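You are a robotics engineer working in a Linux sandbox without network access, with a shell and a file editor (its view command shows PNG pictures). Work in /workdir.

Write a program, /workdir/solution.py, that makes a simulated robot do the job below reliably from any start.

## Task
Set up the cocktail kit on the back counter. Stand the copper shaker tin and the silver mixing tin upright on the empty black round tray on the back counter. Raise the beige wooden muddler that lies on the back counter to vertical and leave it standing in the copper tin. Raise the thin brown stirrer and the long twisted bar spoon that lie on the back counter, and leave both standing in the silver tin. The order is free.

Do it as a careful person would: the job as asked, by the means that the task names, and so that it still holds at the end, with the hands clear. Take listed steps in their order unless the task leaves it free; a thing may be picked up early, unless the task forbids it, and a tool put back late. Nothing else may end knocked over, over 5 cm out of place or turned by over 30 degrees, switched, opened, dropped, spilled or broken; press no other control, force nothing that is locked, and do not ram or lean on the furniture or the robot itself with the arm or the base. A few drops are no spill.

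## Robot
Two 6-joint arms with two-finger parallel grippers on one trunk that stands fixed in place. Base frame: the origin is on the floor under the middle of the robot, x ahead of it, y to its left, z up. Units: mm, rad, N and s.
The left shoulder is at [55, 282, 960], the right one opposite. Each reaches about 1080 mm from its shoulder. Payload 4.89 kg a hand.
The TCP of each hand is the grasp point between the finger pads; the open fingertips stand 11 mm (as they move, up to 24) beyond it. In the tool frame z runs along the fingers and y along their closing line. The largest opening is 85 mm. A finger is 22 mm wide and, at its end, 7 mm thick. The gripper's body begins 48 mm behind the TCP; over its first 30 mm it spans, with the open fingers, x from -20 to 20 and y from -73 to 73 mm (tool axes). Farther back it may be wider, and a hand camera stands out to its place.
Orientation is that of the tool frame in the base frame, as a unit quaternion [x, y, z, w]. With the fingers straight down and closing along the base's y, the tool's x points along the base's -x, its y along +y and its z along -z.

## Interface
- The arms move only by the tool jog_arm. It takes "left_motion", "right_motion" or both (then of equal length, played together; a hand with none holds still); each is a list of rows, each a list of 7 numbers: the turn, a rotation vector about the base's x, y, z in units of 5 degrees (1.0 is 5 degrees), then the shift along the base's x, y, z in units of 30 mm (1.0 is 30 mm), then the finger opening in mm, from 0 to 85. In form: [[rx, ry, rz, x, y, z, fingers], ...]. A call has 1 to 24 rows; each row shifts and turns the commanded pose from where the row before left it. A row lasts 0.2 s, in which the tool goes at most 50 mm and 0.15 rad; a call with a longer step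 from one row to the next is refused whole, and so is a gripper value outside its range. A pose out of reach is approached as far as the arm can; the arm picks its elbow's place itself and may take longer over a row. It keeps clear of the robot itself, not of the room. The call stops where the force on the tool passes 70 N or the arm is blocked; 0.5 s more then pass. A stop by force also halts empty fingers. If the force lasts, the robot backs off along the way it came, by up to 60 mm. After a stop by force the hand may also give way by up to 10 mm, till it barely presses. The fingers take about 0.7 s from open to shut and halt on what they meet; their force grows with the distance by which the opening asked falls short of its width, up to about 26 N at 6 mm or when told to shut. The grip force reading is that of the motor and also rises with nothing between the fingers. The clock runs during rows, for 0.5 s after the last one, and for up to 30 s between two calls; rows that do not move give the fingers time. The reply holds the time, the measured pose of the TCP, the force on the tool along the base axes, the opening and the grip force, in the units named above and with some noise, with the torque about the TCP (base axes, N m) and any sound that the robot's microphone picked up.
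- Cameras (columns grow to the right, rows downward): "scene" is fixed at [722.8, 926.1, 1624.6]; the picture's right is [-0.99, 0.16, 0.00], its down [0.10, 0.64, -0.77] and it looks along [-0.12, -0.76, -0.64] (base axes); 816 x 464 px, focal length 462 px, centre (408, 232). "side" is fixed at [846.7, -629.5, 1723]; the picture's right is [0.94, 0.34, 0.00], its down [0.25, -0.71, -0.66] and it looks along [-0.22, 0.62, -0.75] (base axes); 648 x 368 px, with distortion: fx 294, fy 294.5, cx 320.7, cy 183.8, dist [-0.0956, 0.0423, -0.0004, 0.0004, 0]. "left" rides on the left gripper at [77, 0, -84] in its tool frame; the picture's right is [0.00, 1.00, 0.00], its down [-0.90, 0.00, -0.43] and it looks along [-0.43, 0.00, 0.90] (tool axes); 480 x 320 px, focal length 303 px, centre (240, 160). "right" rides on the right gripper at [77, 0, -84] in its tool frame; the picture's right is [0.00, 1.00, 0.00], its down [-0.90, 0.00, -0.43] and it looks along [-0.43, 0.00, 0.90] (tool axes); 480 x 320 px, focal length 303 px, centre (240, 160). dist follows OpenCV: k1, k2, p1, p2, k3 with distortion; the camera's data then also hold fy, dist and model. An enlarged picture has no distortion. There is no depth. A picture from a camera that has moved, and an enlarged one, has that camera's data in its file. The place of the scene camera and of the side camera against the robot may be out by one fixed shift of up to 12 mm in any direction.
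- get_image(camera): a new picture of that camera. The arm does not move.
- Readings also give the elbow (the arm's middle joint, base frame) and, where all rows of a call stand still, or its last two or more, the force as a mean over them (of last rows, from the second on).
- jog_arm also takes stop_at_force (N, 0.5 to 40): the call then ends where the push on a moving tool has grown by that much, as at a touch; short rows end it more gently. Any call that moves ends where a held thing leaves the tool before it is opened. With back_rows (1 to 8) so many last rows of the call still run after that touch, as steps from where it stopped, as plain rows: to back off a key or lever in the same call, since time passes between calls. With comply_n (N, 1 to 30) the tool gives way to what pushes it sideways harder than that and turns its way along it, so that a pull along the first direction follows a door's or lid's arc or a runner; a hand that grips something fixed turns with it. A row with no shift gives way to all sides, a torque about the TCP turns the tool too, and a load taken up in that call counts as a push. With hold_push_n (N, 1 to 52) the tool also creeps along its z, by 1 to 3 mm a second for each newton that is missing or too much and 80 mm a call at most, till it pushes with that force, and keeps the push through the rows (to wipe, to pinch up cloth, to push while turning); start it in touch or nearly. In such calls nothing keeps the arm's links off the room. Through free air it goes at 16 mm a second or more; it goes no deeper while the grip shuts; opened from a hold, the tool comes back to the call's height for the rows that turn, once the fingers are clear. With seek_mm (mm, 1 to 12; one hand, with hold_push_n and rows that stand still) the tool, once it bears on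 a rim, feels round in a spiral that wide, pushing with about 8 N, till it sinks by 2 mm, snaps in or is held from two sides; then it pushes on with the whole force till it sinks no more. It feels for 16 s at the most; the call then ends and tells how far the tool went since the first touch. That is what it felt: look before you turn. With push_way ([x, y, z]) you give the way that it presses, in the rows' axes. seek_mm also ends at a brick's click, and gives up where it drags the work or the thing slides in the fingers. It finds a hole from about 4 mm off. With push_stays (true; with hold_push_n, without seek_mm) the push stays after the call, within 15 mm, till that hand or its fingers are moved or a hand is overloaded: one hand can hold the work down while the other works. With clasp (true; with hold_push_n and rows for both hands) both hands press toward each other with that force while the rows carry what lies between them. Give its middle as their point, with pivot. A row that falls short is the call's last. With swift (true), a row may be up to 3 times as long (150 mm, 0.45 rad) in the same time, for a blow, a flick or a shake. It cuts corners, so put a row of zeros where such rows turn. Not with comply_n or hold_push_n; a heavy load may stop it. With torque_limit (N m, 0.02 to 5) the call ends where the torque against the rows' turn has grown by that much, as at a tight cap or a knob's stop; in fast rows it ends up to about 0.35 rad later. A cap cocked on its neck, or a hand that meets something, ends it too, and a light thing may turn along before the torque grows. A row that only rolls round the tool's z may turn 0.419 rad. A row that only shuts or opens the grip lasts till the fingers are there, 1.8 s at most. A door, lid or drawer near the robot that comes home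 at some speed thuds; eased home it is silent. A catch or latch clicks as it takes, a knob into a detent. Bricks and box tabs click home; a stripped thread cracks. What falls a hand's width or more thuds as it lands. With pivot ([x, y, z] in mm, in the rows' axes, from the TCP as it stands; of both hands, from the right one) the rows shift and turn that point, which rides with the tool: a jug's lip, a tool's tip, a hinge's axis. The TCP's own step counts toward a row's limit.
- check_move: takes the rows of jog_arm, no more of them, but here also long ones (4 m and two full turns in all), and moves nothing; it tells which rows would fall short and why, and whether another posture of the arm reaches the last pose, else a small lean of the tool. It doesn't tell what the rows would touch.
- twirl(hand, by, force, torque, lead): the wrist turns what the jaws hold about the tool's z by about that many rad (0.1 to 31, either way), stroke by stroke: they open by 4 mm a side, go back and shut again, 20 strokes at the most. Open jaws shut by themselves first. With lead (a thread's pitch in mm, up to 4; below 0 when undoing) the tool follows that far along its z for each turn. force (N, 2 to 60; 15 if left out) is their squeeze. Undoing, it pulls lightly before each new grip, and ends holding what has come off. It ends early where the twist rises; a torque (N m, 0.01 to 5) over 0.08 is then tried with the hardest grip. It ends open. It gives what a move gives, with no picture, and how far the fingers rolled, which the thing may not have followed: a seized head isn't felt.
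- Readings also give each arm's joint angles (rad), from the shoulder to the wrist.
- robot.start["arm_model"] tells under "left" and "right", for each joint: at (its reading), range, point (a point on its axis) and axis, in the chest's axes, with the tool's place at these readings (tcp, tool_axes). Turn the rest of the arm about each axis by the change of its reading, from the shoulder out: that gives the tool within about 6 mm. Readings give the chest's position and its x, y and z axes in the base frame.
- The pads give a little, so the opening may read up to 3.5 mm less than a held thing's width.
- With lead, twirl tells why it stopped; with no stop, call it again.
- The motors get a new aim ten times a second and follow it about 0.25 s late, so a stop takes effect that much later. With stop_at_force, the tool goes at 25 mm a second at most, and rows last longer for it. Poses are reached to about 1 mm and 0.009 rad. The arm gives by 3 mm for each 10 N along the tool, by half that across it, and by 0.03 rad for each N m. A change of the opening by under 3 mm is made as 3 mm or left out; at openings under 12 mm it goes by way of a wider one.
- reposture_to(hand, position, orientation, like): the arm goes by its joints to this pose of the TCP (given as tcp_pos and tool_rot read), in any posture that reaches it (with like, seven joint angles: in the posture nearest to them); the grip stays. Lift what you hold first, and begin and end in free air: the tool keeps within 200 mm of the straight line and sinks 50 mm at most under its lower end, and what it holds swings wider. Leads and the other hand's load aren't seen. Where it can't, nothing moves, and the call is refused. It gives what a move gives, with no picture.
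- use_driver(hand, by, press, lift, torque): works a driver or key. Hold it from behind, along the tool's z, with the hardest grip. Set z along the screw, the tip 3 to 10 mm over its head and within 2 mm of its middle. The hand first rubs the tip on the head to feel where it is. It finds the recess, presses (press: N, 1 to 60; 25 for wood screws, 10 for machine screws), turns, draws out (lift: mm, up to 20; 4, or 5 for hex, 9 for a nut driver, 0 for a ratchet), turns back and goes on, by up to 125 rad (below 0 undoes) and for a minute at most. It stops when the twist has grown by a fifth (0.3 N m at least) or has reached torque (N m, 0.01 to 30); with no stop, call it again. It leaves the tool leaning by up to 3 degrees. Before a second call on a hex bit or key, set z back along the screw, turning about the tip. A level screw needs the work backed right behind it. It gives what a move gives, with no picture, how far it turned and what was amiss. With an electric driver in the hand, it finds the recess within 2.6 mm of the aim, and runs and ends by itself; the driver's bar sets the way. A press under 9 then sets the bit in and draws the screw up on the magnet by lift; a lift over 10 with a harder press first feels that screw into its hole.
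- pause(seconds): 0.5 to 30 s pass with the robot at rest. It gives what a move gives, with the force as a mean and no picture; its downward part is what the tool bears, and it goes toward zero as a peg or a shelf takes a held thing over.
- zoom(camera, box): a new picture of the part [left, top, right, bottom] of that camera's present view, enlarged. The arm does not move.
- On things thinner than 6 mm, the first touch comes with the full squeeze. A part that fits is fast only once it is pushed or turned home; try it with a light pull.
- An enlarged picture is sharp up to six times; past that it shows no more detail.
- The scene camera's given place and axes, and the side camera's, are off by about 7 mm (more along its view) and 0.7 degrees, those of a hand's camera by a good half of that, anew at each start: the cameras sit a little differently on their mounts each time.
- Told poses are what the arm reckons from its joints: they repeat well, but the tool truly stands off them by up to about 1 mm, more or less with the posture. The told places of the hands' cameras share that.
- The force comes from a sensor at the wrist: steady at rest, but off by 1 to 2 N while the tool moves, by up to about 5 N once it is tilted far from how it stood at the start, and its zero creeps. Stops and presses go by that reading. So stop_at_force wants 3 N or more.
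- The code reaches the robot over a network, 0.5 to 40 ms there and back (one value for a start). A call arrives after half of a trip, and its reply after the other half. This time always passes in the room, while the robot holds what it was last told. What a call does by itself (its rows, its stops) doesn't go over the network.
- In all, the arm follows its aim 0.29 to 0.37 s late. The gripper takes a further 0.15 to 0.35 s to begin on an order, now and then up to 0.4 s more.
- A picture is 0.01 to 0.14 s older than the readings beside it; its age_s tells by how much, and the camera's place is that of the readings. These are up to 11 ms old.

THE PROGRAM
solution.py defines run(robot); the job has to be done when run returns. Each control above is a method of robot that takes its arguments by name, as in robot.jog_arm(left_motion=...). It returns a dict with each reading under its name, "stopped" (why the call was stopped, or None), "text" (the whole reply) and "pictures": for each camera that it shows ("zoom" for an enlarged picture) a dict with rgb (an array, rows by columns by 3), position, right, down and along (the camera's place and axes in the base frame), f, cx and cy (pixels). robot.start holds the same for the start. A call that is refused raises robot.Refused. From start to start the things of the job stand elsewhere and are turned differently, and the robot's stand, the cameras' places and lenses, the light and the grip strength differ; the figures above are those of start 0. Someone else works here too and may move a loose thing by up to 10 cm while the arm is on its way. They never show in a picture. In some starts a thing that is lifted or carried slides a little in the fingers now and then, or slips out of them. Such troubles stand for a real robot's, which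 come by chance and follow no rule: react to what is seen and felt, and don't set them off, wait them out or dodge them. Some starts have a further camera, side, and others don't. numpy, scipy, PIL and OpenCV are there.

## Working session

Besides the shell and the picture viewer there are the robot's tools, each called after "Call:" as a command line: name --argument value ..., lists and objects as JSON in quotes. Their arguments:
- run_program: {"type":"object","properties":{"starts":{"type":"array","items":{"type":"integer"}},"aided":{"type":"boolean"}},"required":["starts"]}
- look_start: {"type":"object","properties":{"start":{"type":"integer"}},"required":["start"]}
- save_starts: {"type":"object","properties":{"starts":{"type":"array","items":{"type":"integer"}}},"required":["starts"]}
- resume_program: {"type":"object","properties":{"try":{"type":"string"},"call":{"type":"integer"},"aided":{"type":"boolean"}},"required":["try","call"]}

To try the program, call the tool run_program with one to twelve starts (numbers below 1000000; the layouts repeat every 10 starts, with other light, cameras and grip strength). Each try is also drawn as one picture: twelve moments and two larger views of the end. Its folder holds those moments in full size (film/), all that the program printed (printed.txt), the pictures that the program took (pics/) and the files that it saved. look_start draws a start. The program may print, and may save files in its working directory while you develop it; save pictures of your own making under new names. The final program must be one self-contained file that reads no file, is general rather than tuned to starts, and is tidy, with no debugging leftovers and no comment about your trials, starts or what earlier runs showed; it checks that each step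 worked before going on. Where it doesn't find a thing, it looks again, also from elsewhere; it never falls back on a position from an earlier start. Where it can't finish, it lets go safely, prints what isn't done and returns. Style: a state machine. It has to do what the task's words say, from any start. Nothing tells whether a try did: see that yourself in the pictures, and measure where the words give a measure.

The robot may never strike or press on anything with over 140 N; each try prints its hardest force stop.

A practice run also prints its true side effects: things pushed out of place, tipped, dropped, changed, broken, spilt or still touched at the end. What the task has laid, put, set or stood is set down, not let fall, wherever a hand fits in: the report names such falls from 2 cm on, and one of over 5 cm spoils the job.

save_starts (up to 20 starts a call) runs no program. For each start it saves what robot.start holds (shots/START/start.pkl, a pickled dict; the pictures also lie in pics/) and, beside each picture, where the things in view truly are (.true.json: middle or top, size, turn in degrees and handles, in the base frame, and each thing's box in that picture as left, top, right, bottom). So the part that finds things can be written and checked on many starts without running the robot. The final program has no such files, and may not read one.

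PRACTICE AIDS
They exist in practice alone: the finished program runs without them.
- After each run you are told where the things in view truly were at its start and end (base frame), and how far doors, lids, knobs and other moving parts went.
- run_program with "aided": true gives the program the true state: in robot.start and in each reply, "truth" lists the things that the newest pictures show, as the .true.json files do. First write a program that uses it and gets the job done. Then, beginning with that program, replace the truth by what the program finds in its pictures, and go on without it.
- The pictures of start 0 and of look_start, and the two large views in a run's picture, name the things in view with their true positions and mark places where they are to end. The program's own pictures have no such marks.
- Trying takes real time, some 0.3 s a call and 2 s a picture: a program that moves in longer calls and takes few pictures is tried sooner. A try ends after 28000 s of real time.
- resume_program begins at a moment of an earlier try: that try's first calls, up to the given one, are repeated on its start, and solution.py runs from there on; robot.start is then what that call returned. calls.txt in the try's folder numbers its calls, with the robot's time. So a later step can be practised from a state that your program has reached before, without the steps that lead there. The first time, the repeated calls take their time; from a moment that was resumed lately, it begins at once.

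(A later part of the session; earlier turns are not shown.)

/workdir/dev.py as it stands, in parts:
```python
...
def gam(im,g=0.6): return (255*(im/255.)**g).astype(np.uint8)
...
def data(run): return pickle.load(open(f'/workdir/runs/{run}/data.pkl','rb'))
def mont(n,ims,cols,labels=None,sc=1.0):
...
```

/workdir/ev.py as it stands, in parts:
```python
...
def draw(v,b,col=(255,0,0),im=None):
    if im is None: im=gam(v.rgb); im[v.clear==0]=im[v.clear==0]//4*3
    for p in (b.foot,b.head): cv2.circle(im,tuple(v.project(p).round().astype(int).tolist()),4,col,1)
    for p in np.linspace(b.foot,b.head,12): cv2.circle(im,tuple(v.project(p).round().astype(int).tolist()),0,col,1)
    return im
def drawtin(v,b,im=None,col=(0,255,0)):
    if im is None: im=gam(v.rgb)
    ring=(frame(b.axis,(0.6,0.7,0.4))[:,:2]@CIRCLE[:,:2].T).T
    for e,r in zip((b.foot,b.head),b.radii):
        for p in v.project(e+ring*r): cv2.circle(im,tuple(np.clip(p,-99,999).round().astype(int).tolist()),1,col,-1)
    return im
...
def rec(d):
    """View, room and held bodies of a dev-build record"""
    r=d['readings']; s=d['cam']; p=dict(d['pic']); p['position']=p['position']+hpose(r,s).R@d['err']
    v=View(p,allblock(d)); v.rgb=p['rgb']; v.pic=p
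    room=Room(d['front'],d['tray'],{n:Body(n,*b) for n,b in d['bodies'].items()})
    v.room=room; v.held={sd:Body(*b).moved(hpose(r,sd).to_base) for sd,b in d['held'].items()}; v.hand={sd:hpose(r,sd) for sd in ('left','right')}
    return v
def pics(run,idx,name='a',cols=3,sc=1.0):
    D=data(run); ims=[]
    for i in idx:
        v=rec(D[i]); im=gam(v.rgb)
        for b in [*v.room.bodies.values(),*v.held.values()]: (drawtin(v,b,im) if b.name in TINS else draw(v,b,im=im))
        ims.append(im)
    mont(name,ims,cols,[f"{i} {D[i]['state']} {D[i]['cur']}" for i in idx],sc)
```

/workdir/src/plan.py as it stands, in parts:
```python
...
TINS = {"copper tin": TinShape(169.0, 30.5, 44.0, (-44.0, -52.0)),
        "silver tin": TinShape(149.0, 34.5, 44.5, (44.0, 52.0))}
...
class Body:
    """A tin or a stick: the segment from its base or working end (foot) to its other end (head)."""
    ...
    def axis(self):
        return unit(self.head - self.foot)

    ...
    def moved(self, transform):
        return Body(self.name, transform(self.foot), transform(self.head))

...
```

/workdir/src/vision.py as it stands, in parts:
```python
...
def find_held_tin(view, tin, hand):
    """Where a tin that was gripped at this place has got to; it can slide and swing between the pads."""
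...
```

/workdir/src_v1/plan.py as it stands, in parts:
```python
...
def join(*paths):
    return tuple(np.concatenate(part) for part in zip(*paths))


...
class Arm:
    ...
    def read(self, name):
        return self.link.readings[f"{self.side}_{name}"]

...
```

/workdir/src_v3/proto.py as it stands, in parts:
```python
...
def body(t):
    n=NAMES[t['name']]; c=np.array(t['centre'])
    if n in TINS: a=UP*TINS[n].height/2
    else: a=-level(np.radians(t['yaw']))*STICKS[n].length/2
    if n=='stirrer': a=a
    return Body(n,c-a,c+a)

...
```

```bash
cd /workdir && python3 -c "
from ev import *
pics('016_start45',[12,13,14,15,17,20])
"; ls runs/016_start45 runs/016_start45/film; cat runs/016_start45/calls.txt | sed -n 20,70p
```

```text
runs/016_start45:
calls.txt
data.pkl
film
film.png
log.txt
pics
printed.txt
solution.py

runs/016_start45/film:
00_0s.png
01_18s.png
02_45s.png
03_65s.png
04_83s.png
05_101s.png
06_172s.png
07_208s.png
08_254s.png
09_323s.png
10_420s.png
11_502s.png
20 34.4 s jog_arm
21 37.5 s jog_arm
22 39.2 s jog_arm
23 41.7 s jog_arm
24 41.7 s get_image
25 45.3 s jog_arm
26 45.4 s get_image
27 47.5 s jog_arm
28 47.6 s get_image
29 50.4 s jog_arm
30 52.3 s jog_arm
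31 53.7 s jog_arm
32 53.8 s get_image
33 58.4 s jog_arm
34 58.4 s get_image
35 65.1 s jog_arm
36 70.2 s jog_arm
37 71.2 s jog_arm
38 71.3 s get_image
39 72.8 s jog_arm
40 72.8 s get_image
41 74.5 s jog_arm
42 74.5 s get_image
43 76.1 s jog_arm
44 76.2 s get_image
45 77.7 s jog_arm
46 77.8 s get_image
47 79.3 s jog_arm
48 79.4 s get_image
49 80.9 s jog_arm
50 82.8 s jog_arm
51 85.3 s jog_arm
52 88.7 s jog_arm
53 92.0 s jog_arm
54 92.8 s jog_arm
55 92.9 s get_image
56 92.9 s get_image
57 95.6 s jog_arm
58 95.7 s get_image
59 98.3 s jog_arm
60 100.8 s jog_arm
61 100.9 s get_image
62 113.4 s jog_arm
63 113.4 s get_image
64 115.7 s jog_arm
65 119.0 s jog_arm
66 119.0 s get_image
67 134.7 s jog_arm
68 134.7 s get_image
69 137.4 s jog_arm
70 137.4 s get_image
```

View /workdir/v/a.png

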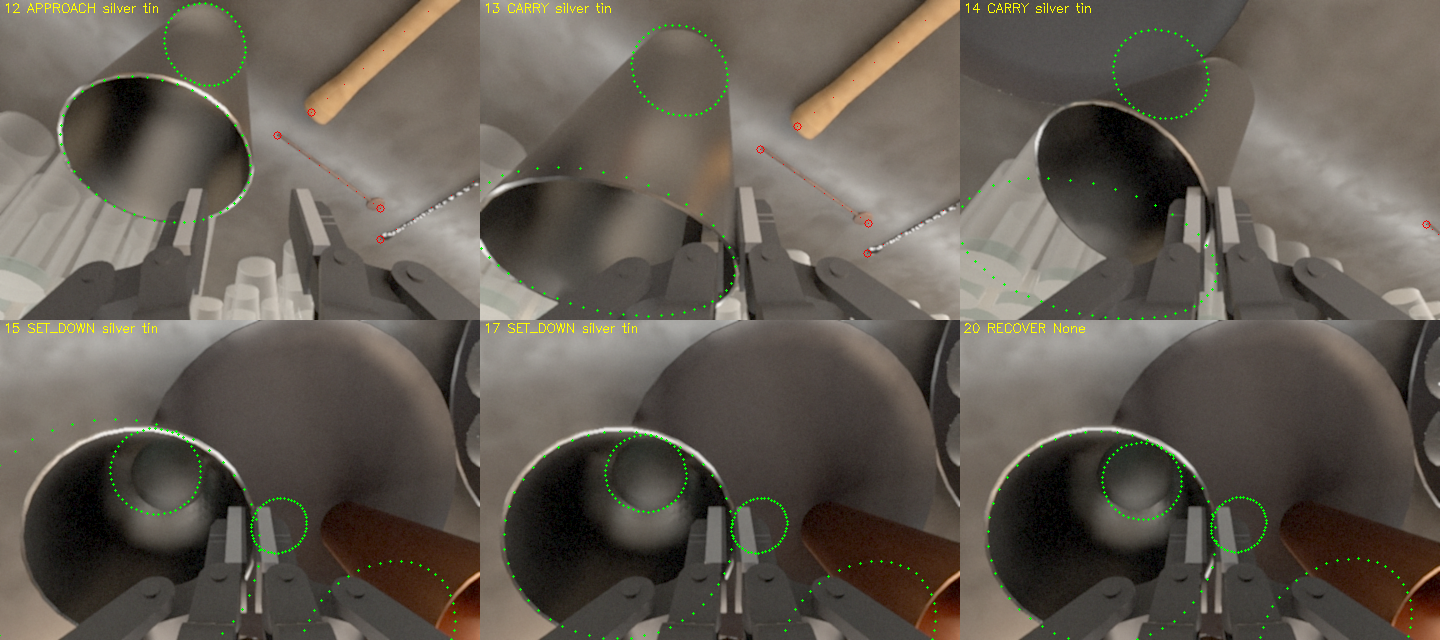

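View /workdir/runs/016_start45/film.png

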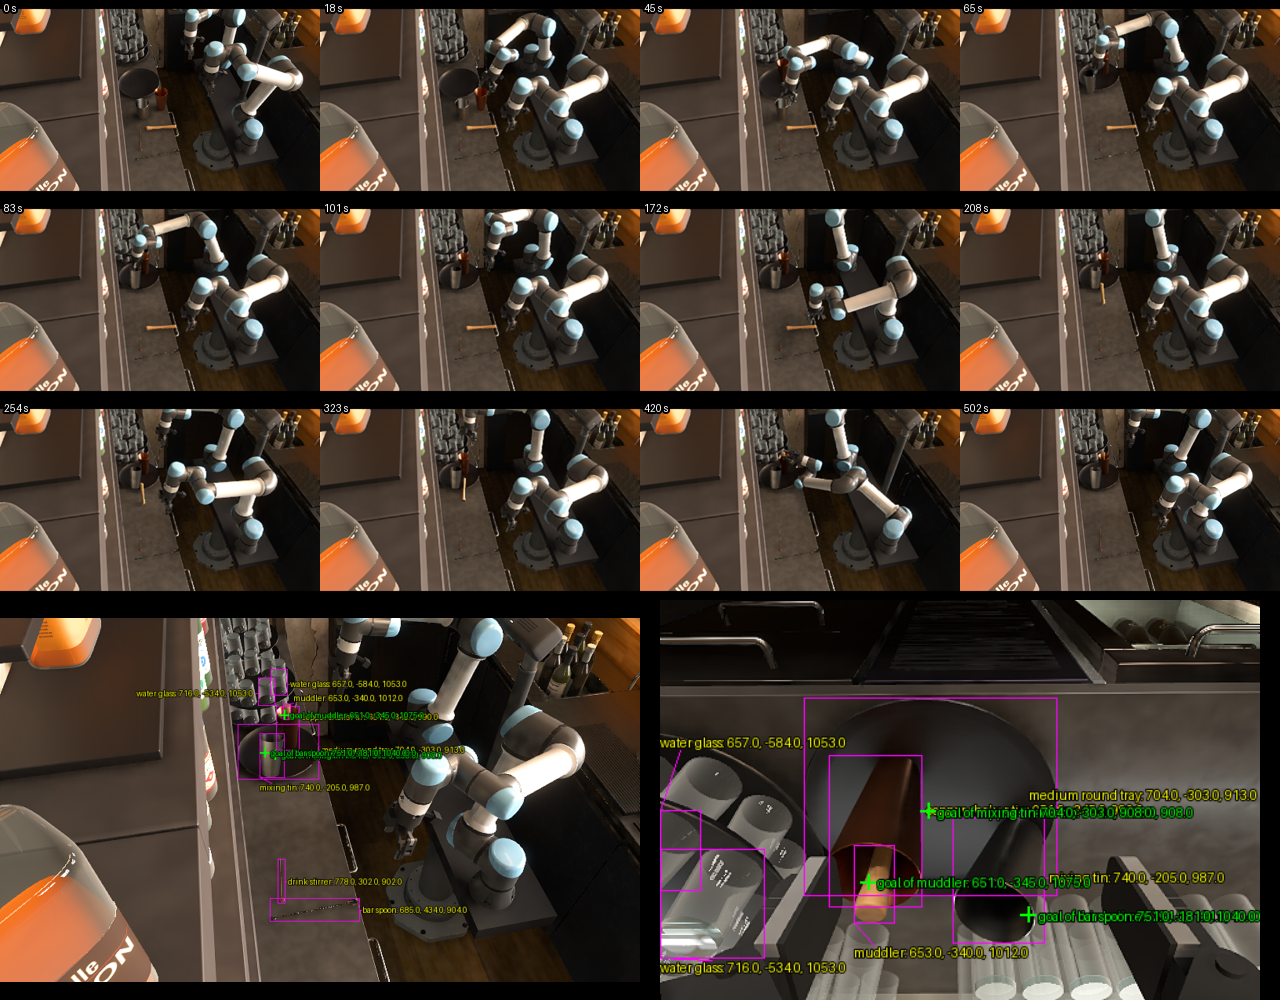

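```bash
cd /workdir; for r in runs/00[89]_* runs/01[026]_*; do [ -f $r/printed.txt ] && grep -H -i -E "tin (has slid|slipped)|footing|tin does not|tin is no" $r/printed.txt; done; ls runs | sed 's/_start.*//' | uniq -c
```

```text
runs/008_start16/printed.txt:APPROACH: the silver tin is not seen where it should be
runs/010_start27/printed.txt:CARRY: the silver tin has slid in the fingers
runs/010_start28/printed.txt:CARRY: the copper tin slipped out of the fingers
runs/012_start37/printed.txt:CARRY: the copper tin has slid in the fingers
runs/012_start37/printed.txt:Left out: the copper tin slipped out of the fingers
runs/012_start38/printed.txt:CARRY: the silver tin has slid in the fingers
runs/016_start45/printed.txt:SET_DOWN: the silver tin finds no footing
runs/016_start45/printed.txt:Left out: the silver tin finds no footing
runs/016_start51/printed.txt:APPROACH: the copper tin is not seen where it should be
runs/016_start51/printed.txt:CARRY: the silver tin has slid in the fingers
runs/016_start51/printed.txt:CARRY: the silver tin has slid in the fingers
runs/016_start51/printed.txt:CARRY: the silver tin has slid in the fingers
      1 002
      1 003
      1 004
      1 005
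     10 006
      4 007
     10 008
      6 009
     12 010
     12 011
     12 012
      8 013
      8 014
      1 015
     12 016
```

```bash
cd /workdir && for r in runs/008_* runs/010_* runs/012_* runs/016_*; do python3 - $r <<'E'
import sys,re
r=sys.argv[1]
try: L=open(r+'/log.txt').read().split('\n')
except: sys.exit()
out=[];cur=None;hz=None
for l in L:
    if l.startswith('=='):
        st=l.split()[1]; tin='tin' in l
        if st=='CARRY' and tin: cur=[l.split("'")[3][:3]]; out.append(cur); z0=None
        elif st in('CHOOSE','SURVEY','APPROACH'): cur=None
    m=re.match(r'\s+([\d.]+) [lr] \d+ (feel)? ?\[([-\d., ]+)\].*gap ([\d.]+)',l)
    if m: hz=float(m[3].split(',')[2]); gap=float(m[4])
    m=re.search(r'find_held_tin ([\d.]+).*\[([-\d, ]+)\]->\[([-\d, ]+)\]',l)
    if m and cur is not None: cur.append('%d(g%.1f)'%(hz-float(m[3].split(',')[2]),gap))
    if 'FAILED' in l and cur is not None: cur.append(l[7:40])
print(r[5:],' | '.join(' '.join(c) for c in out))
E
done
```

```text
008_start11 cop -10(g7.2) -9(g6.0) | sil -8(g6.8) -8(g6.8)
008_start12 cop -11(g7.3) -10(g7.3) | sil -10(g6.4) -10(g6.4)
008_start13 cop -11(g7.2) -11(g7.2) | sil -9(g6.0) -9(g6.0)
008_start14 cop -10(g7.3) -10(g7.3) | sil -10(g6.5) -9(g6.5)
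008_start15 cop -10(g7.3) -10(g7.3) | sil -10(g5.9) -10(g5.9)
008_start16 cop -8(g7.2) -8(g7.2) | sil -9(g6.4) -8(g6.4) | cop 32(g6.8) -11(g5.2)
008_start17 cop -11(g7.6) -10(g7.6) | sil -12(g5.9) -11(g5.9)
008_start18 cop -8(g7.2) -8(g7.2) | sil -7(g6.1) -7(g5.5)
008_start19 cop -8(g7.1) -9(g7.1) | sil -9(g6.8) -7(g6.8)
008_start20 cop -9(g7.2) -9(g7.2) | sil -9(g5.2) -9(g5.2)
010_start21 cop -9(g7.3) -9(g6.3) | sil -9(g6.6) -3(g6.3)
010_start22 cop -9(g6.8) -9(g6.8) | sil -6(g5.2) -5(g5.2)
010_start23 cop -10(g7.3) -10(g7.3) | sil -10(g5.5) -5(g4.8)
010_start24 cop -10(g7.2) -9(g7.2) | sil -8(g6.8) -8(g6.8)
010_start25 cop -8(g7.2) -8(g7.2) | sil -9(g6.0) -9(g6.0)
010_start26 cop -9(g7.6) -9(g7.6) | sil -9(g6.8) -9(g6.8)
010_start27 cop -9(g7.2) -9(g7.2) | sil 12(g4.8) the silver tin has slid in the fi | sil -9(g6.7) -9(g6.7)
010_start28 cop -10(g7.6) the copper tin slipped out of the | cop 0(g10.3) -8(g9.6) | sil -10(g6.5) -10(g6.0)
010_start29 cop -10(g7.6) -10(g7.6) | sil -10(g6.7) -11(g6.7)
010_start30 cop -11(g6.7) -10(g6.7) | sil -8(g9.0) -9(g9.0)
010_start31 cop -11(g7.2) -11(g7.2) | sil -10(g6.9) -9(g6.9)
010_start32 cop -9(g7.2) -6(g6.8) | sil -9(g6.5) -9(g6.5)
012_start33 cop -11(g7.1) -11(g7.1) | sil -11(g6.5) -11(g6.5)
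012_start34 cop -10(g7.3) -9(g7.3) | sil -8(g6.9) -8(g6.9)
012_start35 cop -9(g7.3) -9(g7.3) | sil -9(g6.8) -7(g6.5)
012_start36 cop -10(g7.2) -9(g7.2) | sil -9(g6.8) -8(g6.8)
012_start37 cop 14(g5.6) the copper tin has slid in the fi | sil -10(g6.4) -11(g6.4)
012_start38 cop -10(g7.8) -9(g6.7) | sil 4(g5.9) the silver tin has slid in the fi | sil -9(g6.7) -10(g6.7)
012_start39 cop -9(g7.0) -10(g7.0) | sil -9(g6.7) -9(g6.7)
012_start40 cop -11(g6.8) -12(g6.8) | sil -9(g8.8) -9(g8.4)
012_start41 cop -10(g7.2) -11(g7.2) | sil -9(g6.8) -9(g6.8)
012_start42 cop -11(g7.6) -10(g7.6) | sil -9(g6.5) -8(g5.0)
012_start43 cop -10(g7.1) -10(g7.1) | sil -9(g6.5) -10(g6.5)
012_start44 cop -12(g6.8) -12(g6.8) | sil -11(g6.8) -9(g6.8)
016_start45 cop -10(g7.2) -10(g7.2) | sil -9(g6.4) -9(g5.2) 22(g4.4) 21(g4.4) 19(g4.4) the silver tin finds no footing 22(g4.4) 19(g4.4) 23(g4.0)
016_start46 cop -11(g7.6) -10(g7.6) | sil -10(g6.8) -8(g6.5)
016_start47 cop -10(g7.2) -9(g7.2) | sil -10(g6.0) -11(g6.0)
016_start48 cop -9(g7.6) -9(g7.6) | sil -9(g6.1) -10(g6.5)
016_start49 cop -10(g7.2) -10(g7.2) | sil -10(g6.8) -10(g6.8)
016_start50 cop -9(g7.2) -9(g7.2) | sil -8(g11.2) -9(g11.2)
016_start51 cop -10(g7.7) -9(g6.8) | sil 13(g5.6) the silver tin has slid in the fi | sil 9(g4.8) the silver tin has slid in the fi | sil 15(g4.4) the silver tin has slid in the fi | sil -10(g6.0) -9(g6.0)
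016_start52 cop -9(g7.3) -10(g7.3) | sil -10(g6.3) -8(g6.3)
016_start53 cop -9(g7.1) -8(g7.1) | sil -9(g8.5) -9(g8.5)
016_start54 cop -8(g7.0) -9(g7.0) | sil -9(g6.6) -7(g5.9)
016_start55 cop -10(g7.6) -10(g7.6) | sil -8(g5.9) -7(g5.6)
016_start56 cop -10(g7.2) -10(g7.2) | sil -10(g6.8) -9(g6.8)
```

```bash
cd /workdir && cat > t30.py <<'E'
from ev import *
ims=[];lab=[]
for run,idx in (('016_start45',[14]),('016_start51',None),('012_start37',None),('010_start27',None),('012_start38',None)):
    D=data(run)
    for i,d in enumerate(D):
        if idx and i not in idx: continue
        if d.get('state')!='CARRY' or not d['held'] or 'tin' not in list(d['held'].values())[0][0]: continue
        v=rec(d); s=d['cam']; t=v.held[s]; r=find_held_tin(v,t,v.hand[s]); 
        loc=r.body.moved(v.hand[s].to_local); l0=t.moved(v.hand[s].to_local)
        slid=(l0.head-loc.head)@l0.axis
        if slid>8 or idx:
            print(run,i,round(r.score,2),'slid',round(slid),'axis',r.body.axis.round(2),'foot',r.body.foot.round(),'hand',v.hand[s].p.round(),d['readings'][s+'_force'],d['readings'][s+'_torque'],'y',v.hand[s].R[:,1].round(2))
            ims.append(drawtin(v,r.body)); lab.append(f'{run} {i}')
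mont('a',ims,3,lab,1.0)
E
python3 t30.py
```

```text
016_start45 14 0.55 slid 36 axis [-0.01 -0.34  0.94] foot [ 763. -115.  927.] hand [ 731. -134. 1094.] [0.5, 3.1, 0.4] [0.52, -0.19, 0.08] y [-0.54  0.84 -0.06]
016_start51 19 0.51 slid 24 axis [0.   0.02 1.  ] foot [708.  12. 906.] hand [ 691.   55. 1068.] [-0.1, -0.5, -2.8] [0.15, 0.01, 0.02] y [-0.29  0.95 -0.07]
016_start51 26 0.51 slid 20 axis [-0.    0.02  1.  ] foot [712.   8. 910.] hand [ 694.   51. 1068.] [-0.3, -0.4, -2.6] [0.15, -0.02, -0.01] y [-0.3   0.95 -0.07]
016_start51 33 0.5 slid 26 axis [ 0.03 -0.07  1.  ] foot [712.  16. 905.] hand [ 699.   48. 1069.] [0.4, -0.1, -2.4] [0.1, 0.08, 0.0] y [-0.3   0.95 -0.07]
012_start37 8 0.54 slid 24 axis [0.01 0.01 1.  ] foot [604. -19. 905.] hand [ 586.   23. 1088.] [-0.3, 0.4, -2.2] [0.07, -0.01, -0.01] y [-0.29  0.95 -0.07]
010_start27 27 0.52 slid 23 axis [ 0.01 -0.08  1.  ] foot [752.  28. 939.] hand [ 738.   58. 1100.] [0.0, -0.8, -3.1] [0.21, -0.02, 0.03] y [-0.3   0.95 -0.06]
012_start38 19 0.54 slid 14 axis [-0.01 -0.01  1.  ] foot [723. -10. 915.] hand [ 704.   29. 1069.] [-0.6, 0.4, -2.1] [-0.01, -0.05, 0.01] y [-0.3   0.95 -0.06]
```

View /workdir/v/a.png

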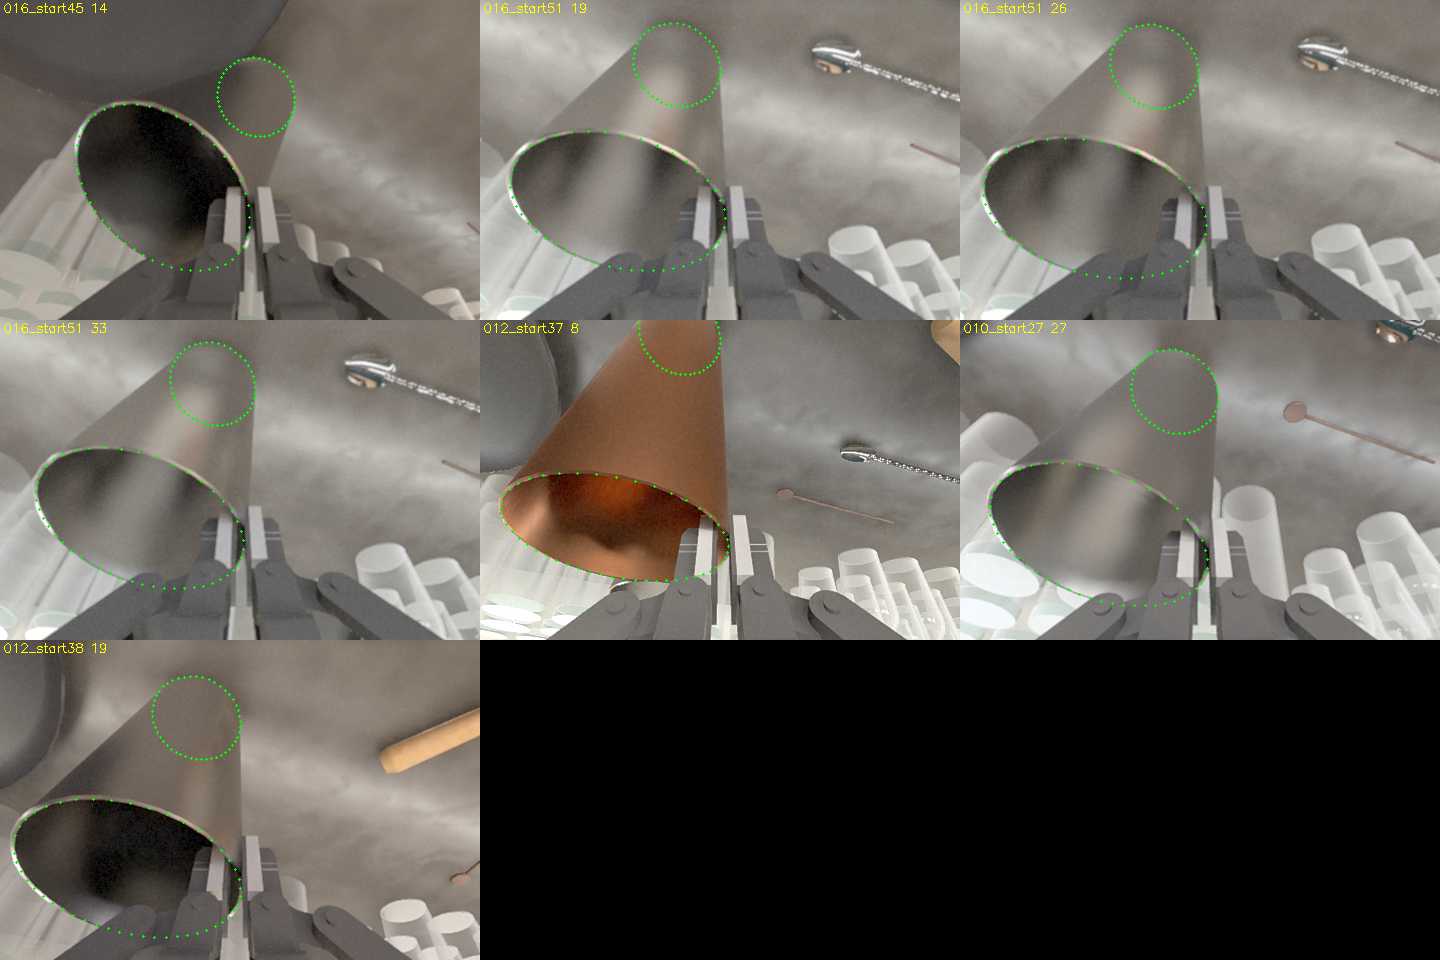

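```bash
cd /workdir && cat > t31.py <<'E'
from ev import *
D=data('016_start45')
g=Body(*D[13]['held']['right']); v=rec(D[14]); h=v.hand['right']
r=find_held_tin(v,g.moved(h.to_base),h); print(r)
im1=drawtin(v,r.body)
v13=rec(D[13]); a=v13.held['right'].foot; b=g.moved(h.to_base).foot
for t in np.linspace(0,1,11):
    p=a+t*(b-a); print(p.round(), round(np.linalg.norm(p[:2]-[713.5,-220.75])-163-35))
mont('a',[im1],1,['14'],1.0)
E
python3 t31.py; grep -n -B12 -A12 "did not get" runs/016_start46/log.txt | cut -c1-170; grep -n -B14 -A3 "muddler is not seen" runs/016_start51/log.txt | cut -c1-150;  grep -n -B12 -A3 "muddler is not seen" runs/016_start45/log.txt | cut -c1-150
```

```text
Sighting(body=Body(name='silver tin', foot=array([ 824.17118797, -169.43782301,  978.22346969]), head=array([ 744.63828034, -177.07205176, 1103.99005967])), score=0.5562513842632367, seen=1.0)
[731. 116. 929.] 139
[734.  87. 932.] 111
[736.  59. 934.] 83
[739.  31. 937.] 55
[741.   2. 939.] 27
[744. -26. 942.] -1
[746. -54. 944.] -28
[749. -83. 947.] -55
[ 751. -111.  949.] -82
[ 754. -139.  952.] -107
[ 756. -168.  954.] -130
241-  pic 34 right
242-      find_standing_tin 0.56/1.0 cop [671, -320, 905]->[671, -320, 1074] 0.1s
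243-      find_again cop [671, -320, 905]->[671, -320, 1074]
244-      find_held_stick 0.68/1.0 mud [669, -322, 1132]->[670, -322, 1337] 0.1s
245-== SET_DOWN ('StandStick', 'muddler', 'left')
246-  215.8 l 1  [658.8, -312.5, 1318.7] F [0.8, 0.5, -2.2] gap 22.4   
247-  220.5 l 13 feel [659.5, -312.6, 1217.2] F [0.5, 0.8, -2.2] gap 22.4   
248-  224.9 l 12 feel [659.2, -312.4, 1123.6] F [0.7, 0.8, -1.6] gap 22.4   
249-  229.6 l 20 feel [657.2, -312.1, 1108.4] F [1.1, 0.6, -1.2] gap 22.4   
250-  231.3 l 3  [658.4, -311.6, 1107.9] F [0.0, 0.4, -1.3] gap 50.0   
251-== CHECK ('StandStick', 'muddler', 'left')
252-  234.2 l 11  [546.4, -251.2, 1119.4] F [0.1, 0.1, -1.3] gap 50.0   
253:FAILED the left arm did not get to [ 546. -250. 1128.]: None
254-== RECOVER ('StandStick', 'muddler', 'left')
255-  236.7 l 9  [468.4, -208.3, 1132.0] F [0.7, 0.4, -0.6] gap 50.0   
256-== SURVEY None
257-  241.4 l 20  [533.2, 459.9, 1240.8] F [0.3, 0.0, 0.6] gap 85.3   
258-  245.7 r 14  [533.6, -260.5, 1240.0] F [0.0, 0.3, 0.5] gap 85.3   
259-  pic 35 left
260-  pic 36 right
261-  248.5 l 10  [533.8, 169.0, 1239.5] F [0.3, -0.4, 0.6] gap 85.3   
262-  pic 37 left
263-  251.2 l 10  [533.4, 461.2, 1240.3] F [0.3, -0.2, 0.2] gap 85.3   
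264-  253.7 r 9  [534.7, -20.3, 1239.9] F [-0.1, -0.3, 0.2] gap 85.3   
265-  pic 38 right
365-      find_lying_stick 0.47/1.0 sti [684, -33, 902]->[826, 63, 902] 0.1s
366-      find_lying_stick 0.01/0.6 sti [700, -191, 902]->[529, -188, 902] 0.1s
367-      find_lying_stick 0.05/0.8 sti [579, -192, 902]->[478, -330, 902] 0.2s
368-      find_stick_on_counter 0.47/1.0 sti [684, -33, 902]->[826, 63, 902] 0.6s
369-      find_stick_in_tin 0.00/1.0 sti [650, -329, 908]->[725, -298, 1059] 0.1s
370-      find_stick_in_tin 0.57/1.0 sti [652, -277, 908]->[696, -313, 1069] 0.2s
371-      find_stick_in_tin 0.00/1.0 sti [650, -329, 908]->[725, -298, 1059] 0.1s
372-      find_stick_in_tin 0.57/1.0 sti [656, -324, 908]->[691, -280, 1069] 0.1s
373-== CHOOSE None
374-== APPROACH ('StandStick', 'muddler', 'left')
375-  302.9 r 17  [562.0, -569.4, 1328.3] F [0.1, 1.2, 1.1] gap 85.2   
376-  306.4 l 14  [562.7, 198.9, 1125.1] F [1.1, 0.1, -0.6] gap 85.2   
377-  309.9 l 14  [647.2, -60.5, 1010.4] F [0.7, 0.6, -0.1] gap 85.2   
378-  pic 53 left
379:FAILED the muddler is not seen where it should be
380-== RECOVER ('StandStick', 'muddler', 'left')
381-  312.4 l 9  [647.1, -60.0, 1101.1] F [0.9, 0.3, -0.3] gap 85.2   
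382-== SURVEY None
326-      find_lying_stick 0.77/1.0 sti [785, 390, 902]->[767, 220, 902] 0.2s
327-      find_lying_stick 0.54/0.8 sti [726, 25, 902]->[806, 176, 902] 0.2s
328-      find_lying_stick 0.59/0.3 sti [786, 387, 902]->[766, 217, 902] 0.2s
329-      find_lying_stick 0.73/1.0 sti [787, 387, 902]->[769, 217, 902] 0.2s
330-      find_lying_stick 0.57/0.3 sti [787, 389, 902]->[776, 218, 902] 0.2s
331-      find_stick_on_counter 0.81/1.0 sti [787, 388, 902]->[770, 218, 902] 1.4s
332-== CHOOSE None
333-== APPROACH ('StandStick', 'muddler', 'left')
334-  281.7 r 14  [623.7, -511.1, 1328.4] F [-0.5, 0.3, 0.0] gap 85.2   
335-  285.4 l 15  [647.0, 300.3, 1120.7] F [-0.4, 0.0, -0.7] gap 85.2   
336-  288.8 l 14  [707.6, -13.7, 1009.9] F [0.1, 0.2, -0.9] gap 85.2   
337-  pic 39 left
338:FAILED the muddler is not seen where it should be
339-== RECOVER ('StandStick', 'muddler', 'left')
340-  291.3 l 9  [707.9, -13.6, 1100.8] F [-0.2, -0.2, -1.0] gap 85.2   
341-== SURVEY None
```

View /workdir/v/a.png

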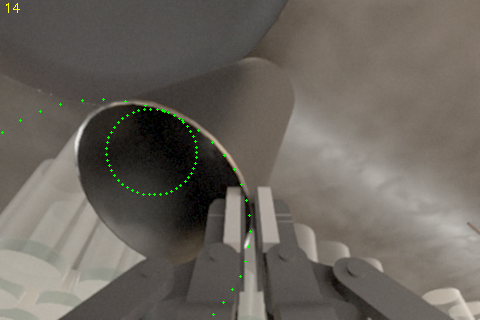

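```bash
cd /workdir && grep -E "find_tray|==.*(CARRY|SET_DOWN)|FAILED" runs/016_start46/log.txt | cut -c1-100 | head -50; python3 - <<'E'
from ev import *
ims=[];lab=[]
for run,idx in (('016_start45',[39]),('016_start51',[53])):
    D=data(run)
    for i in idx:
        for k in (i-1,i,i+4):
            v=rec(D[k]); im=gam(v.rgb)
            for b in v.room.bodies.values(): (drawtin(v,b,im) if b.name in TINS else draw(v,b,im=im))
            ims.append(im); lab.append(f'{run} {k}')
mont('a',ims,3,lab,1.0)
E
grep -E "find_stick_on_counter.*mud|find_again mud|FAILED" runs/016_start45/log.txt runs/016_start51/log.txt | cut -c1-150
```

```text
      find_tray [ 712.75 -270.  ]
== CARRY ('PlaceTin', 'copper tin', 'right')
      find_tray [ 712.75 -273.25]
== SET_DOWN ('PlaceTin', 'copper tin', 'right')
FAILED the silver tin has been moved
      find_tray [ 713.5  -268.75]
== CARRY ('PlaceTin', 'silver tin', 'right')
      find_tray [ 714.25 -271.25]
== SET_DOWN ('PlaceTin', 'silver tin', 'right')
== CARRY ('StandStick', 'stirrer', 'left')
== SET_DOWN ('StandStick', 'stirrer', 'left')
== CARRY ('StandStick', 'muddler', 'left')
FAILED the muddler slipped out of the fingers
      find_tray [ 715.75 -269.75]
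== CARRY ('StandStick', 'muddler', 'left')
== SET_DOWN ('StandStick', 'muddler', 'left')
FAILED the left arm did not get to [ 546. -250. 1128.]: None
      find_tray [ 722.5 -274.5]
== CARRY ('StandStick', 'bar spoon', 'left')
== SET_DOWN ('StandStick', 'bar spoon', 'left')
      find_tray [ 722.5  -274.75]
runs/016_start45/log.txt:      find_stick_on_counter 0.80/1.0 mud [725, 225, 912]->[522, 247, 912] 1.4s
runs/016_start45/log.txt:FAILED the silver tin finds no footing
runs/016_start45/log.txt:      find_stick_on_counter 0.80/1.0 mud [726, 226, 912]->[522, 245, 912] 0.7s
runs/016_start45/log.txt:      find_stick_on_counter 0.80/1.0 mud [726, 226, 912]->[522, 245, 912] 1.0s
runs/016_start45/log.txt:      find_stick_on_counter 0.80/1.0 mud [726, 226, 912]->[522, 245, 912] 1.4s
runs/016_start45/log.txt:      find_again mud [724, 226, 912]->[521, 247, 912]
runs/016_start45/log.txt:      find_again mud [725, 227, 912]->[520, 246, 912]
runs/016_start45/log.txt:FAILED the muddler slipped out of the fingers
runs/016_start45/log.txt:      find_stick_on_counter 0.82/1.0 mud [897, -7, 912]->[692, -14, 912] 0.7s
runs/016_start45/log.txt:      find_stick_on_counter 0.82/1.0 mud [897, -7, 912]->[692, -14, 912] 1.1s
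runs/016_start45/log.txt:      find_stick_on_counter 0.82/1.0 mud [897, -7, 912]->[692, -14, 912] 1.5s
runs/016_start45/log.txt:FAILED the muddler is not seen where it should be
runs/016_start45/log.txt:      find_stick_on_counter 0.64/1.0 mud [694, -239, 912]->[706, -34, 912] 0.8s
runs/016_start45/log.txt:      find_stick_on_counter 0.64/1.0 mud [694, -239, 912]->[706, -34, 912] 1.2s
runs/016_start45/log.txt:      find_stick_on_counter 0.64/1.0 mud [694, -239, 912]->[706, -34, 912] 1.4s
runs/016_start45/log.txt:      find_again mud [669, -224, 912]->[709, -23, 912]
runs/016_start45/log.txt:      find_again mud [674, -226, 912]->[707, -23, 912]
runs/016_start45/log.txt:      find_stick_on_counter 0.07/1.0 mud [870, 743, 912]->[1026, 875, 912] 0.7s
runs/016_start45/log.txt:      find_stick_on_counter 0.08/1.0 mud [870, 742, 912]->[1026, 875, 912] 1.0s
runs/016_start45/log.txt:      find_stick_on_counter 0.07/1.0 mud [870, 742, 912]->[1026, 875, 912] 1.3s
runs/016_start51/log.txt:      find_stick_on_counter 0.83/1.0 mud [575, 166, 912]->[586, 371, 912] 1.4s
runs/016_start51/log.txt:FAILED the copper tin is not seen where it should be
runs/016_start51/log.txt:      find_stick_on_counter 0.83/1.0 mud [575, 167, 912]->[587, 372, 912] 1.1s
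runs/016_start51/log.txt:FAILED the silver tin has slid in the fingers
runs/016_start51/log.txt:      find_stick_on_counter 0.82/1.0 mud [575, 167, 912]->[586, 371, 912] 0.9s
runs/016_start51/log.txt:FAILED the silver tin has slid in the fingers
runs/016_start51/log.txt:      find_stick_on_counter 0.83/1.0 mud [575, 166, 912]->[587, 371, 912] 0.9s
runs/016_start51/log.txt:FAILED the silver tin has slid in the fingers
runs/016_start51/log.txt:      find_stick_on_counter 0.82/1.0 mud [575, 167, 912]->[586, 372, 912] 0.8s
runs/016_start51/log.txt:      find_again mud [575, 166, 912]->[588, 370, 912]
runs/016_start51/log.txt:      find_again mud [576, 167, 912]->[588, 371, 912]
runs/016_start51/log.txt:FAILED the muddler slipped out of the fingers
runs/016_start51/log.txt:      find_stick_on_counter 0.79/1.0 mud [835, -88, 912]->[633, -58, 912] 0.7s
runs/016_start51/log.txt:FAILED the muddler is not seen where it should be
runs/016_start51/log.txt:      find_stick_on_counter 0.77/1.0 mud [701, -239, 912]->[645, -42, 912] 0.8s
runs/016_start51/log.txt:      find_again mud [674, -240, 912]->[645, -37, 912]
runs/016_start51/log.txt:      find_again mud [677, -237, 912]->[645, -34, 912]
runs/016_start51/log.txt:FAILED the bar spoon slipped out of the fingers
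runs/016_start51/log.txt:      find_stick_on_counter 0.13/0.7 mud [680, -219, 917]->[823, -366, 917] 0.7s
runs/016_start51/log.txt:FAILED the bar spoon slipped out of the fingers
runs/016_start51/log.txt:      find_stick_on_counter 0.10/0.7 mud [681, -218, 917]->[822, -366, 917] 0.8s
runs/016_start51/log.txt:      find_stick_on_counter 0.10/0.7 mud [679, -217, 917]->[820, -365, 917] 0.7s
```

View /workdir/v/a.png

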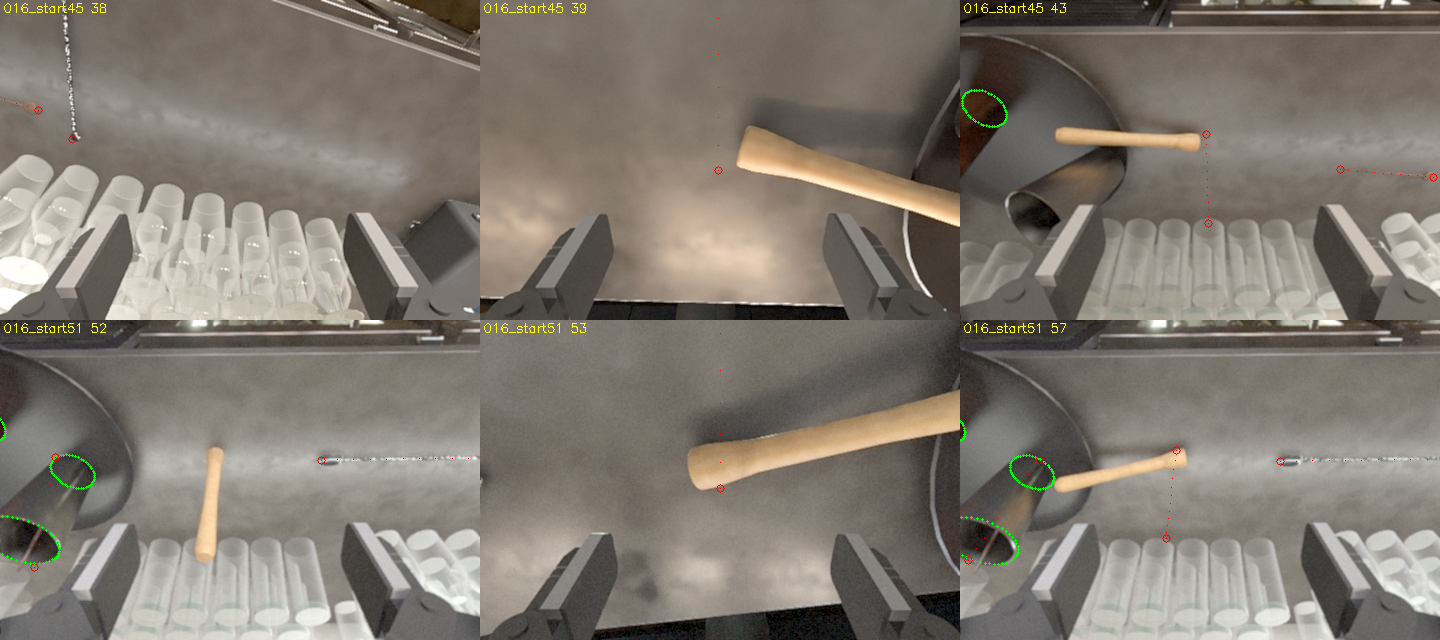

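```bash
cd /workdir && awk '/muddler slipped/{f=1} f' runs/016_start46/log.txt | grep -v -E "find_lying|find_stick_in" | head -62 | cut -c1-130; grep -B8 "muddler slipped" runs/016_start46/log.txt runs/016_start45/log.txt runs/016_start51/log.txt -h| cut -c1-130; python3 -c "
from ev import *
pics('016_start46',[26,29,30,31,32,33,34,35,38])
"
```

```text
FAILED the muddler slipped out of the fingers
== RECOVER ('StandStick', 'muddler', 'left')
  166.8 l 9  [705.4, 84.7, 1218.0] F [-0.4, -0.1, -1.9] gap 0.0   
== SURVEY None
  170.1 l 13  [534.1, 460.2, 1239.3] F [0.2, -0.4, 0.0] gap 85.3   
  174.3 r 14  [534.1, -259.8, 1239.7] F [0.2, 0.1, 0.4] gap 85.3   
  pic 28 left
  pic 29 right
  177.1 l 10  [534.2, 169.6, 1239.8] F [-0.5, -0.1, 0.2] gap 85.3   
  pic 30 left
  179.8 l 10  [533.5, 459.9, 1240.2] F [0.0, -0.1, 0.5] gap 85.3   
  182.1 r 8  [534.0, -19.7, 1240.0] F [0.0, -0.1, 0.3] gap 85.3   
  pic 31 right
      find_tray [ 715.75 -269.75]
      find_standing_tin 0.62/1.0 cop [672, -322, 905]->[672, -322, 1074] 0.4s
      find_standing_tin 0.61/1.0 sil [759, -216, 905]->[759, -216, 1054] 0.4s
      find_stick_on_counter 0.78/1.0 mud [654, 10, 912]->[844, 85, 912] 0.7s
      find_stick_on_counter 0.74/1.0 bar [726, 607, 903]->[670, 322, 903] 0.9s
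      find_stick_on_counter 0.01/1.0 sti [686, -99, 902]->[854, -129, 902] 0.6s
== CHOOSE None
== APPROACH ('StandStick', 'muddler', 'left')
  189.5 r 15  [642.9, -488.8, 1328.1] F [-0.2, -0.1, 0.9] gap 85.3   
  193.5 l 16  [826.6, 78.0, 1012.0] F [-0.3, 0.3, 0.0] gap 85.3   
  pic 32 left
      find_again mud [657, 10, 912]->[847, 86, 912]
  194.7 l 2  [829.4, 79.4, 962.5] F [-0.1, 0.4, 0.6] gap 50.0   
  pic 33 left
      find_again mud [657, 10, 912]->[847, 86, 912]
== GRASP ('StandStick', 'muddler', 'left')
  196.7 l 5 feel [830.8, 79.4, 929.4] F [-0.3, 0.5, 0.4] gap 50.0   
  199.0 l 9 feel [830.0, 79.0, 923.7] F [0.0, 0.8, 0.7] gap 50.0 stopped in row 9 (left hand): the force on the tool changed by as
  199.9 l 1  [830.0, 79.1, 926.7] F [-0.2, 0.5, 0.0] gap 50.0   
  201.8 l 3  [830.1, 79.1, 926.8] F [-0.2, 0.8, 0.0] gap 22.4   
== CARRY ('StandStick', 'muddler', 'left')
  203.5 l 5  [829.9, 79.3, 971.7] F [0.0, 0.4, -0.8] gap 22.4   
  208.7 l 17  [707.1, 21.9, 1137.1] F [0.4, 0.6, -2.2] gap 22.4   
  211.0 l 8  [707.5, 21.4, 1316.6] F [0.0, 0.1, -1.4] gap 22.4   
  214.5 l 14  [657.9, -315.6, 1318.5] F [0.1, 0.6, -1.7] gap 22.4   
  pic 34 right
      find_standing_tin 0.56/1.0 cop [671, -320, 905]->[671, -320, 1074] 0.1s
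      find_again cop [671, -320, 905]->[671, -320, 1074]
      find_held_stick 0.68/1.0 mud [669, -322, 1132]->[670, -322, 1337] 0.1s
== SET_DOWN ('StandStick', 'muddler', 'left')
  215.8 l 1  [658.8, -312.5, 1318.7] F [0.8, 0.5, -2.2] gap 22.4   
  220.5 l 13 feel [659.5, -312.6, 1217.2] F [0.5, 0.8, -2.2] gap 22.4   
  224.9 l 12 feel [659.2, -312.4, 1123.6] F [0.7, 0.8, -1.6] gap 22.4   
  229.6 l 20 feel [657.2, -312.1, 1108.4] F [1.1, 0.6, -1.2] gap 22.4   
  231.3 l 3  [658.4, -311.6, 1107.9] F [0.0, 0.4, -1.3] gap 50.0   
== CHECK ('StandStick', 'muddler', 'left')
  234.2 l 11  [546.4, -251.2, 1119.4] F [0.1, 0.1, -1.3] gap 50.0   
FAILED the left arm did not get to [ 546. -250. 1128.]: None
== RECOVER ('StandStick', 'muddler', 'left')
  236.7 l 9  [468.4, -208.3, 1132.0] F [0.7, 0.4, -0.6] gap 50.0   
== SURVEY None
  241.4 l 20  [533.2, 459.9, 1240.8] F [0.3, 0.0, 0.6] gap 85.3   
  245.7 r 14  [533.6, -260.5, 1240.0] F [0.0, 0.3, 0.5] gap 85.3   
  pic 35 left
  pic 36 right
  248.5 l 10  [533.8, 169.0, 1239.5] F [0.3, -0.4, 0.6] gap 85.3   
  pic 37 left
  251.2 l 10  [533.4, 461.2, 1240.3] F [0.3, -0.2, 0.2] gap 85.3   
  253.7 r 9  [534.7, -20.3, 1239.9] F [-0.1, -0.3, 0.2] gap 85.3   
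== GRASP ('StandStick', 'muddler', 'left')
  153.4 l 5 feel [648.0, 236.3, 927.1] F [-0.2, 0.1, -0.1] gap 50.5   
  155.4 l 8 feel [647.8, 236.4, 921.7] F [-0.1, 0.4, 1.0] gap 50.5 stopped in row 7 (left hand): the force on the tool changed by 
  156.3 l 1  [647.8, 236.6, 924.8] F [0.2, 0.1, 0.5] gap 50.5   
  158.2 l 3  [647.8, 236.5, 924.9] F [0.0, -0.5, 1.1] gap 22.4   
== CARRY ('StandStick', 'muddler', 'left')
  159.9 l 5  [647.8, 236.7, 969.7] F [-0.6, 0.0, 0.0] gap 22.4   
  164.3 l 20  [705.3, 85.0, 1127.2] F [-0.5, 0.2, -0.7] gap 0.0 stopped in row 16 (left hand): the held thing left the tool; the c
FAILED the muddler slipped out of the fingers
--
  185.7 l 9 feel [536.1, 246.0, 921.0] F [-0.4, -0.4, 0.1] gap 50.4 stopped in row 9 (left hand): the force on the tool changed by
  186.6 l 1  [535.9, 245.8, 924.0] F [-0.1, -0.4, -0.6] gap 50.4   
  188.4 l 3  [535.9, 245.8, 924.2] F [-0.1, -0.3, -0.3] gap 22.4   
== CARRY ('StandStick', 'muddler', 'left')
  190.3 l 5  [535.5, 246.0, 968.9] F [-0.4, -0.6, -2.0] gap 22.4   
  195.4 l 17  [684.5, 79.1, 1044.7] F [-2.4, -0.2, -2.2] gap 22.4   
  199.3 l 16  [706.6, -11.3, 1139.5] F [-4.2, -0.5, -4.2] gap 22.4   
  201.5 l 8  [707.0, -10.8, 1319.6] F [-4.6, -1.0, -3.6] gap 0.0 stopped in row 8 (left hand): the held thing left the tool; the c
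FAILED the muddler slipped out of the fingers
--
  262.0 l 5 feel [587.3, 355.5, 927.4] F [1.0, -0.2, 0.0] gap 50.0   
  264.3 l 8 feel [586.6, 355.4, 921.2] F [0.7, -0.9, 0.4] gap 50.0 stopped in row 8 (left hand): the force on the tool changed by 
  265.2 l 1  [586.5, 355.6, 923.9] F [1.3, 0.0, -0.8] gap 50.0   
  266.9 l 3  [586.5, 355.6, 924.1] F [1.4, -0.2, -0.2] gap 22.4   
== CARRY ('StandStick', 'muddler', 'left')
  268.6 l 5  [586.3, 355.7, 969.0] F [0.4, 0.0, -0.9] gap 22.4   
  274.8 l 23  [653.8, -61.7, 1139.9] F [0.5, -1.0, -1.4] gap 22.4   
  277.1 l 8  [653.6, -61.8, 1320.2] F [0.3, -1.4, -1.1] gap 0.0 stopped in row 8 (left hand): the held thing left the tool; the co
FAILED the muddler slipped out of the fingers
```

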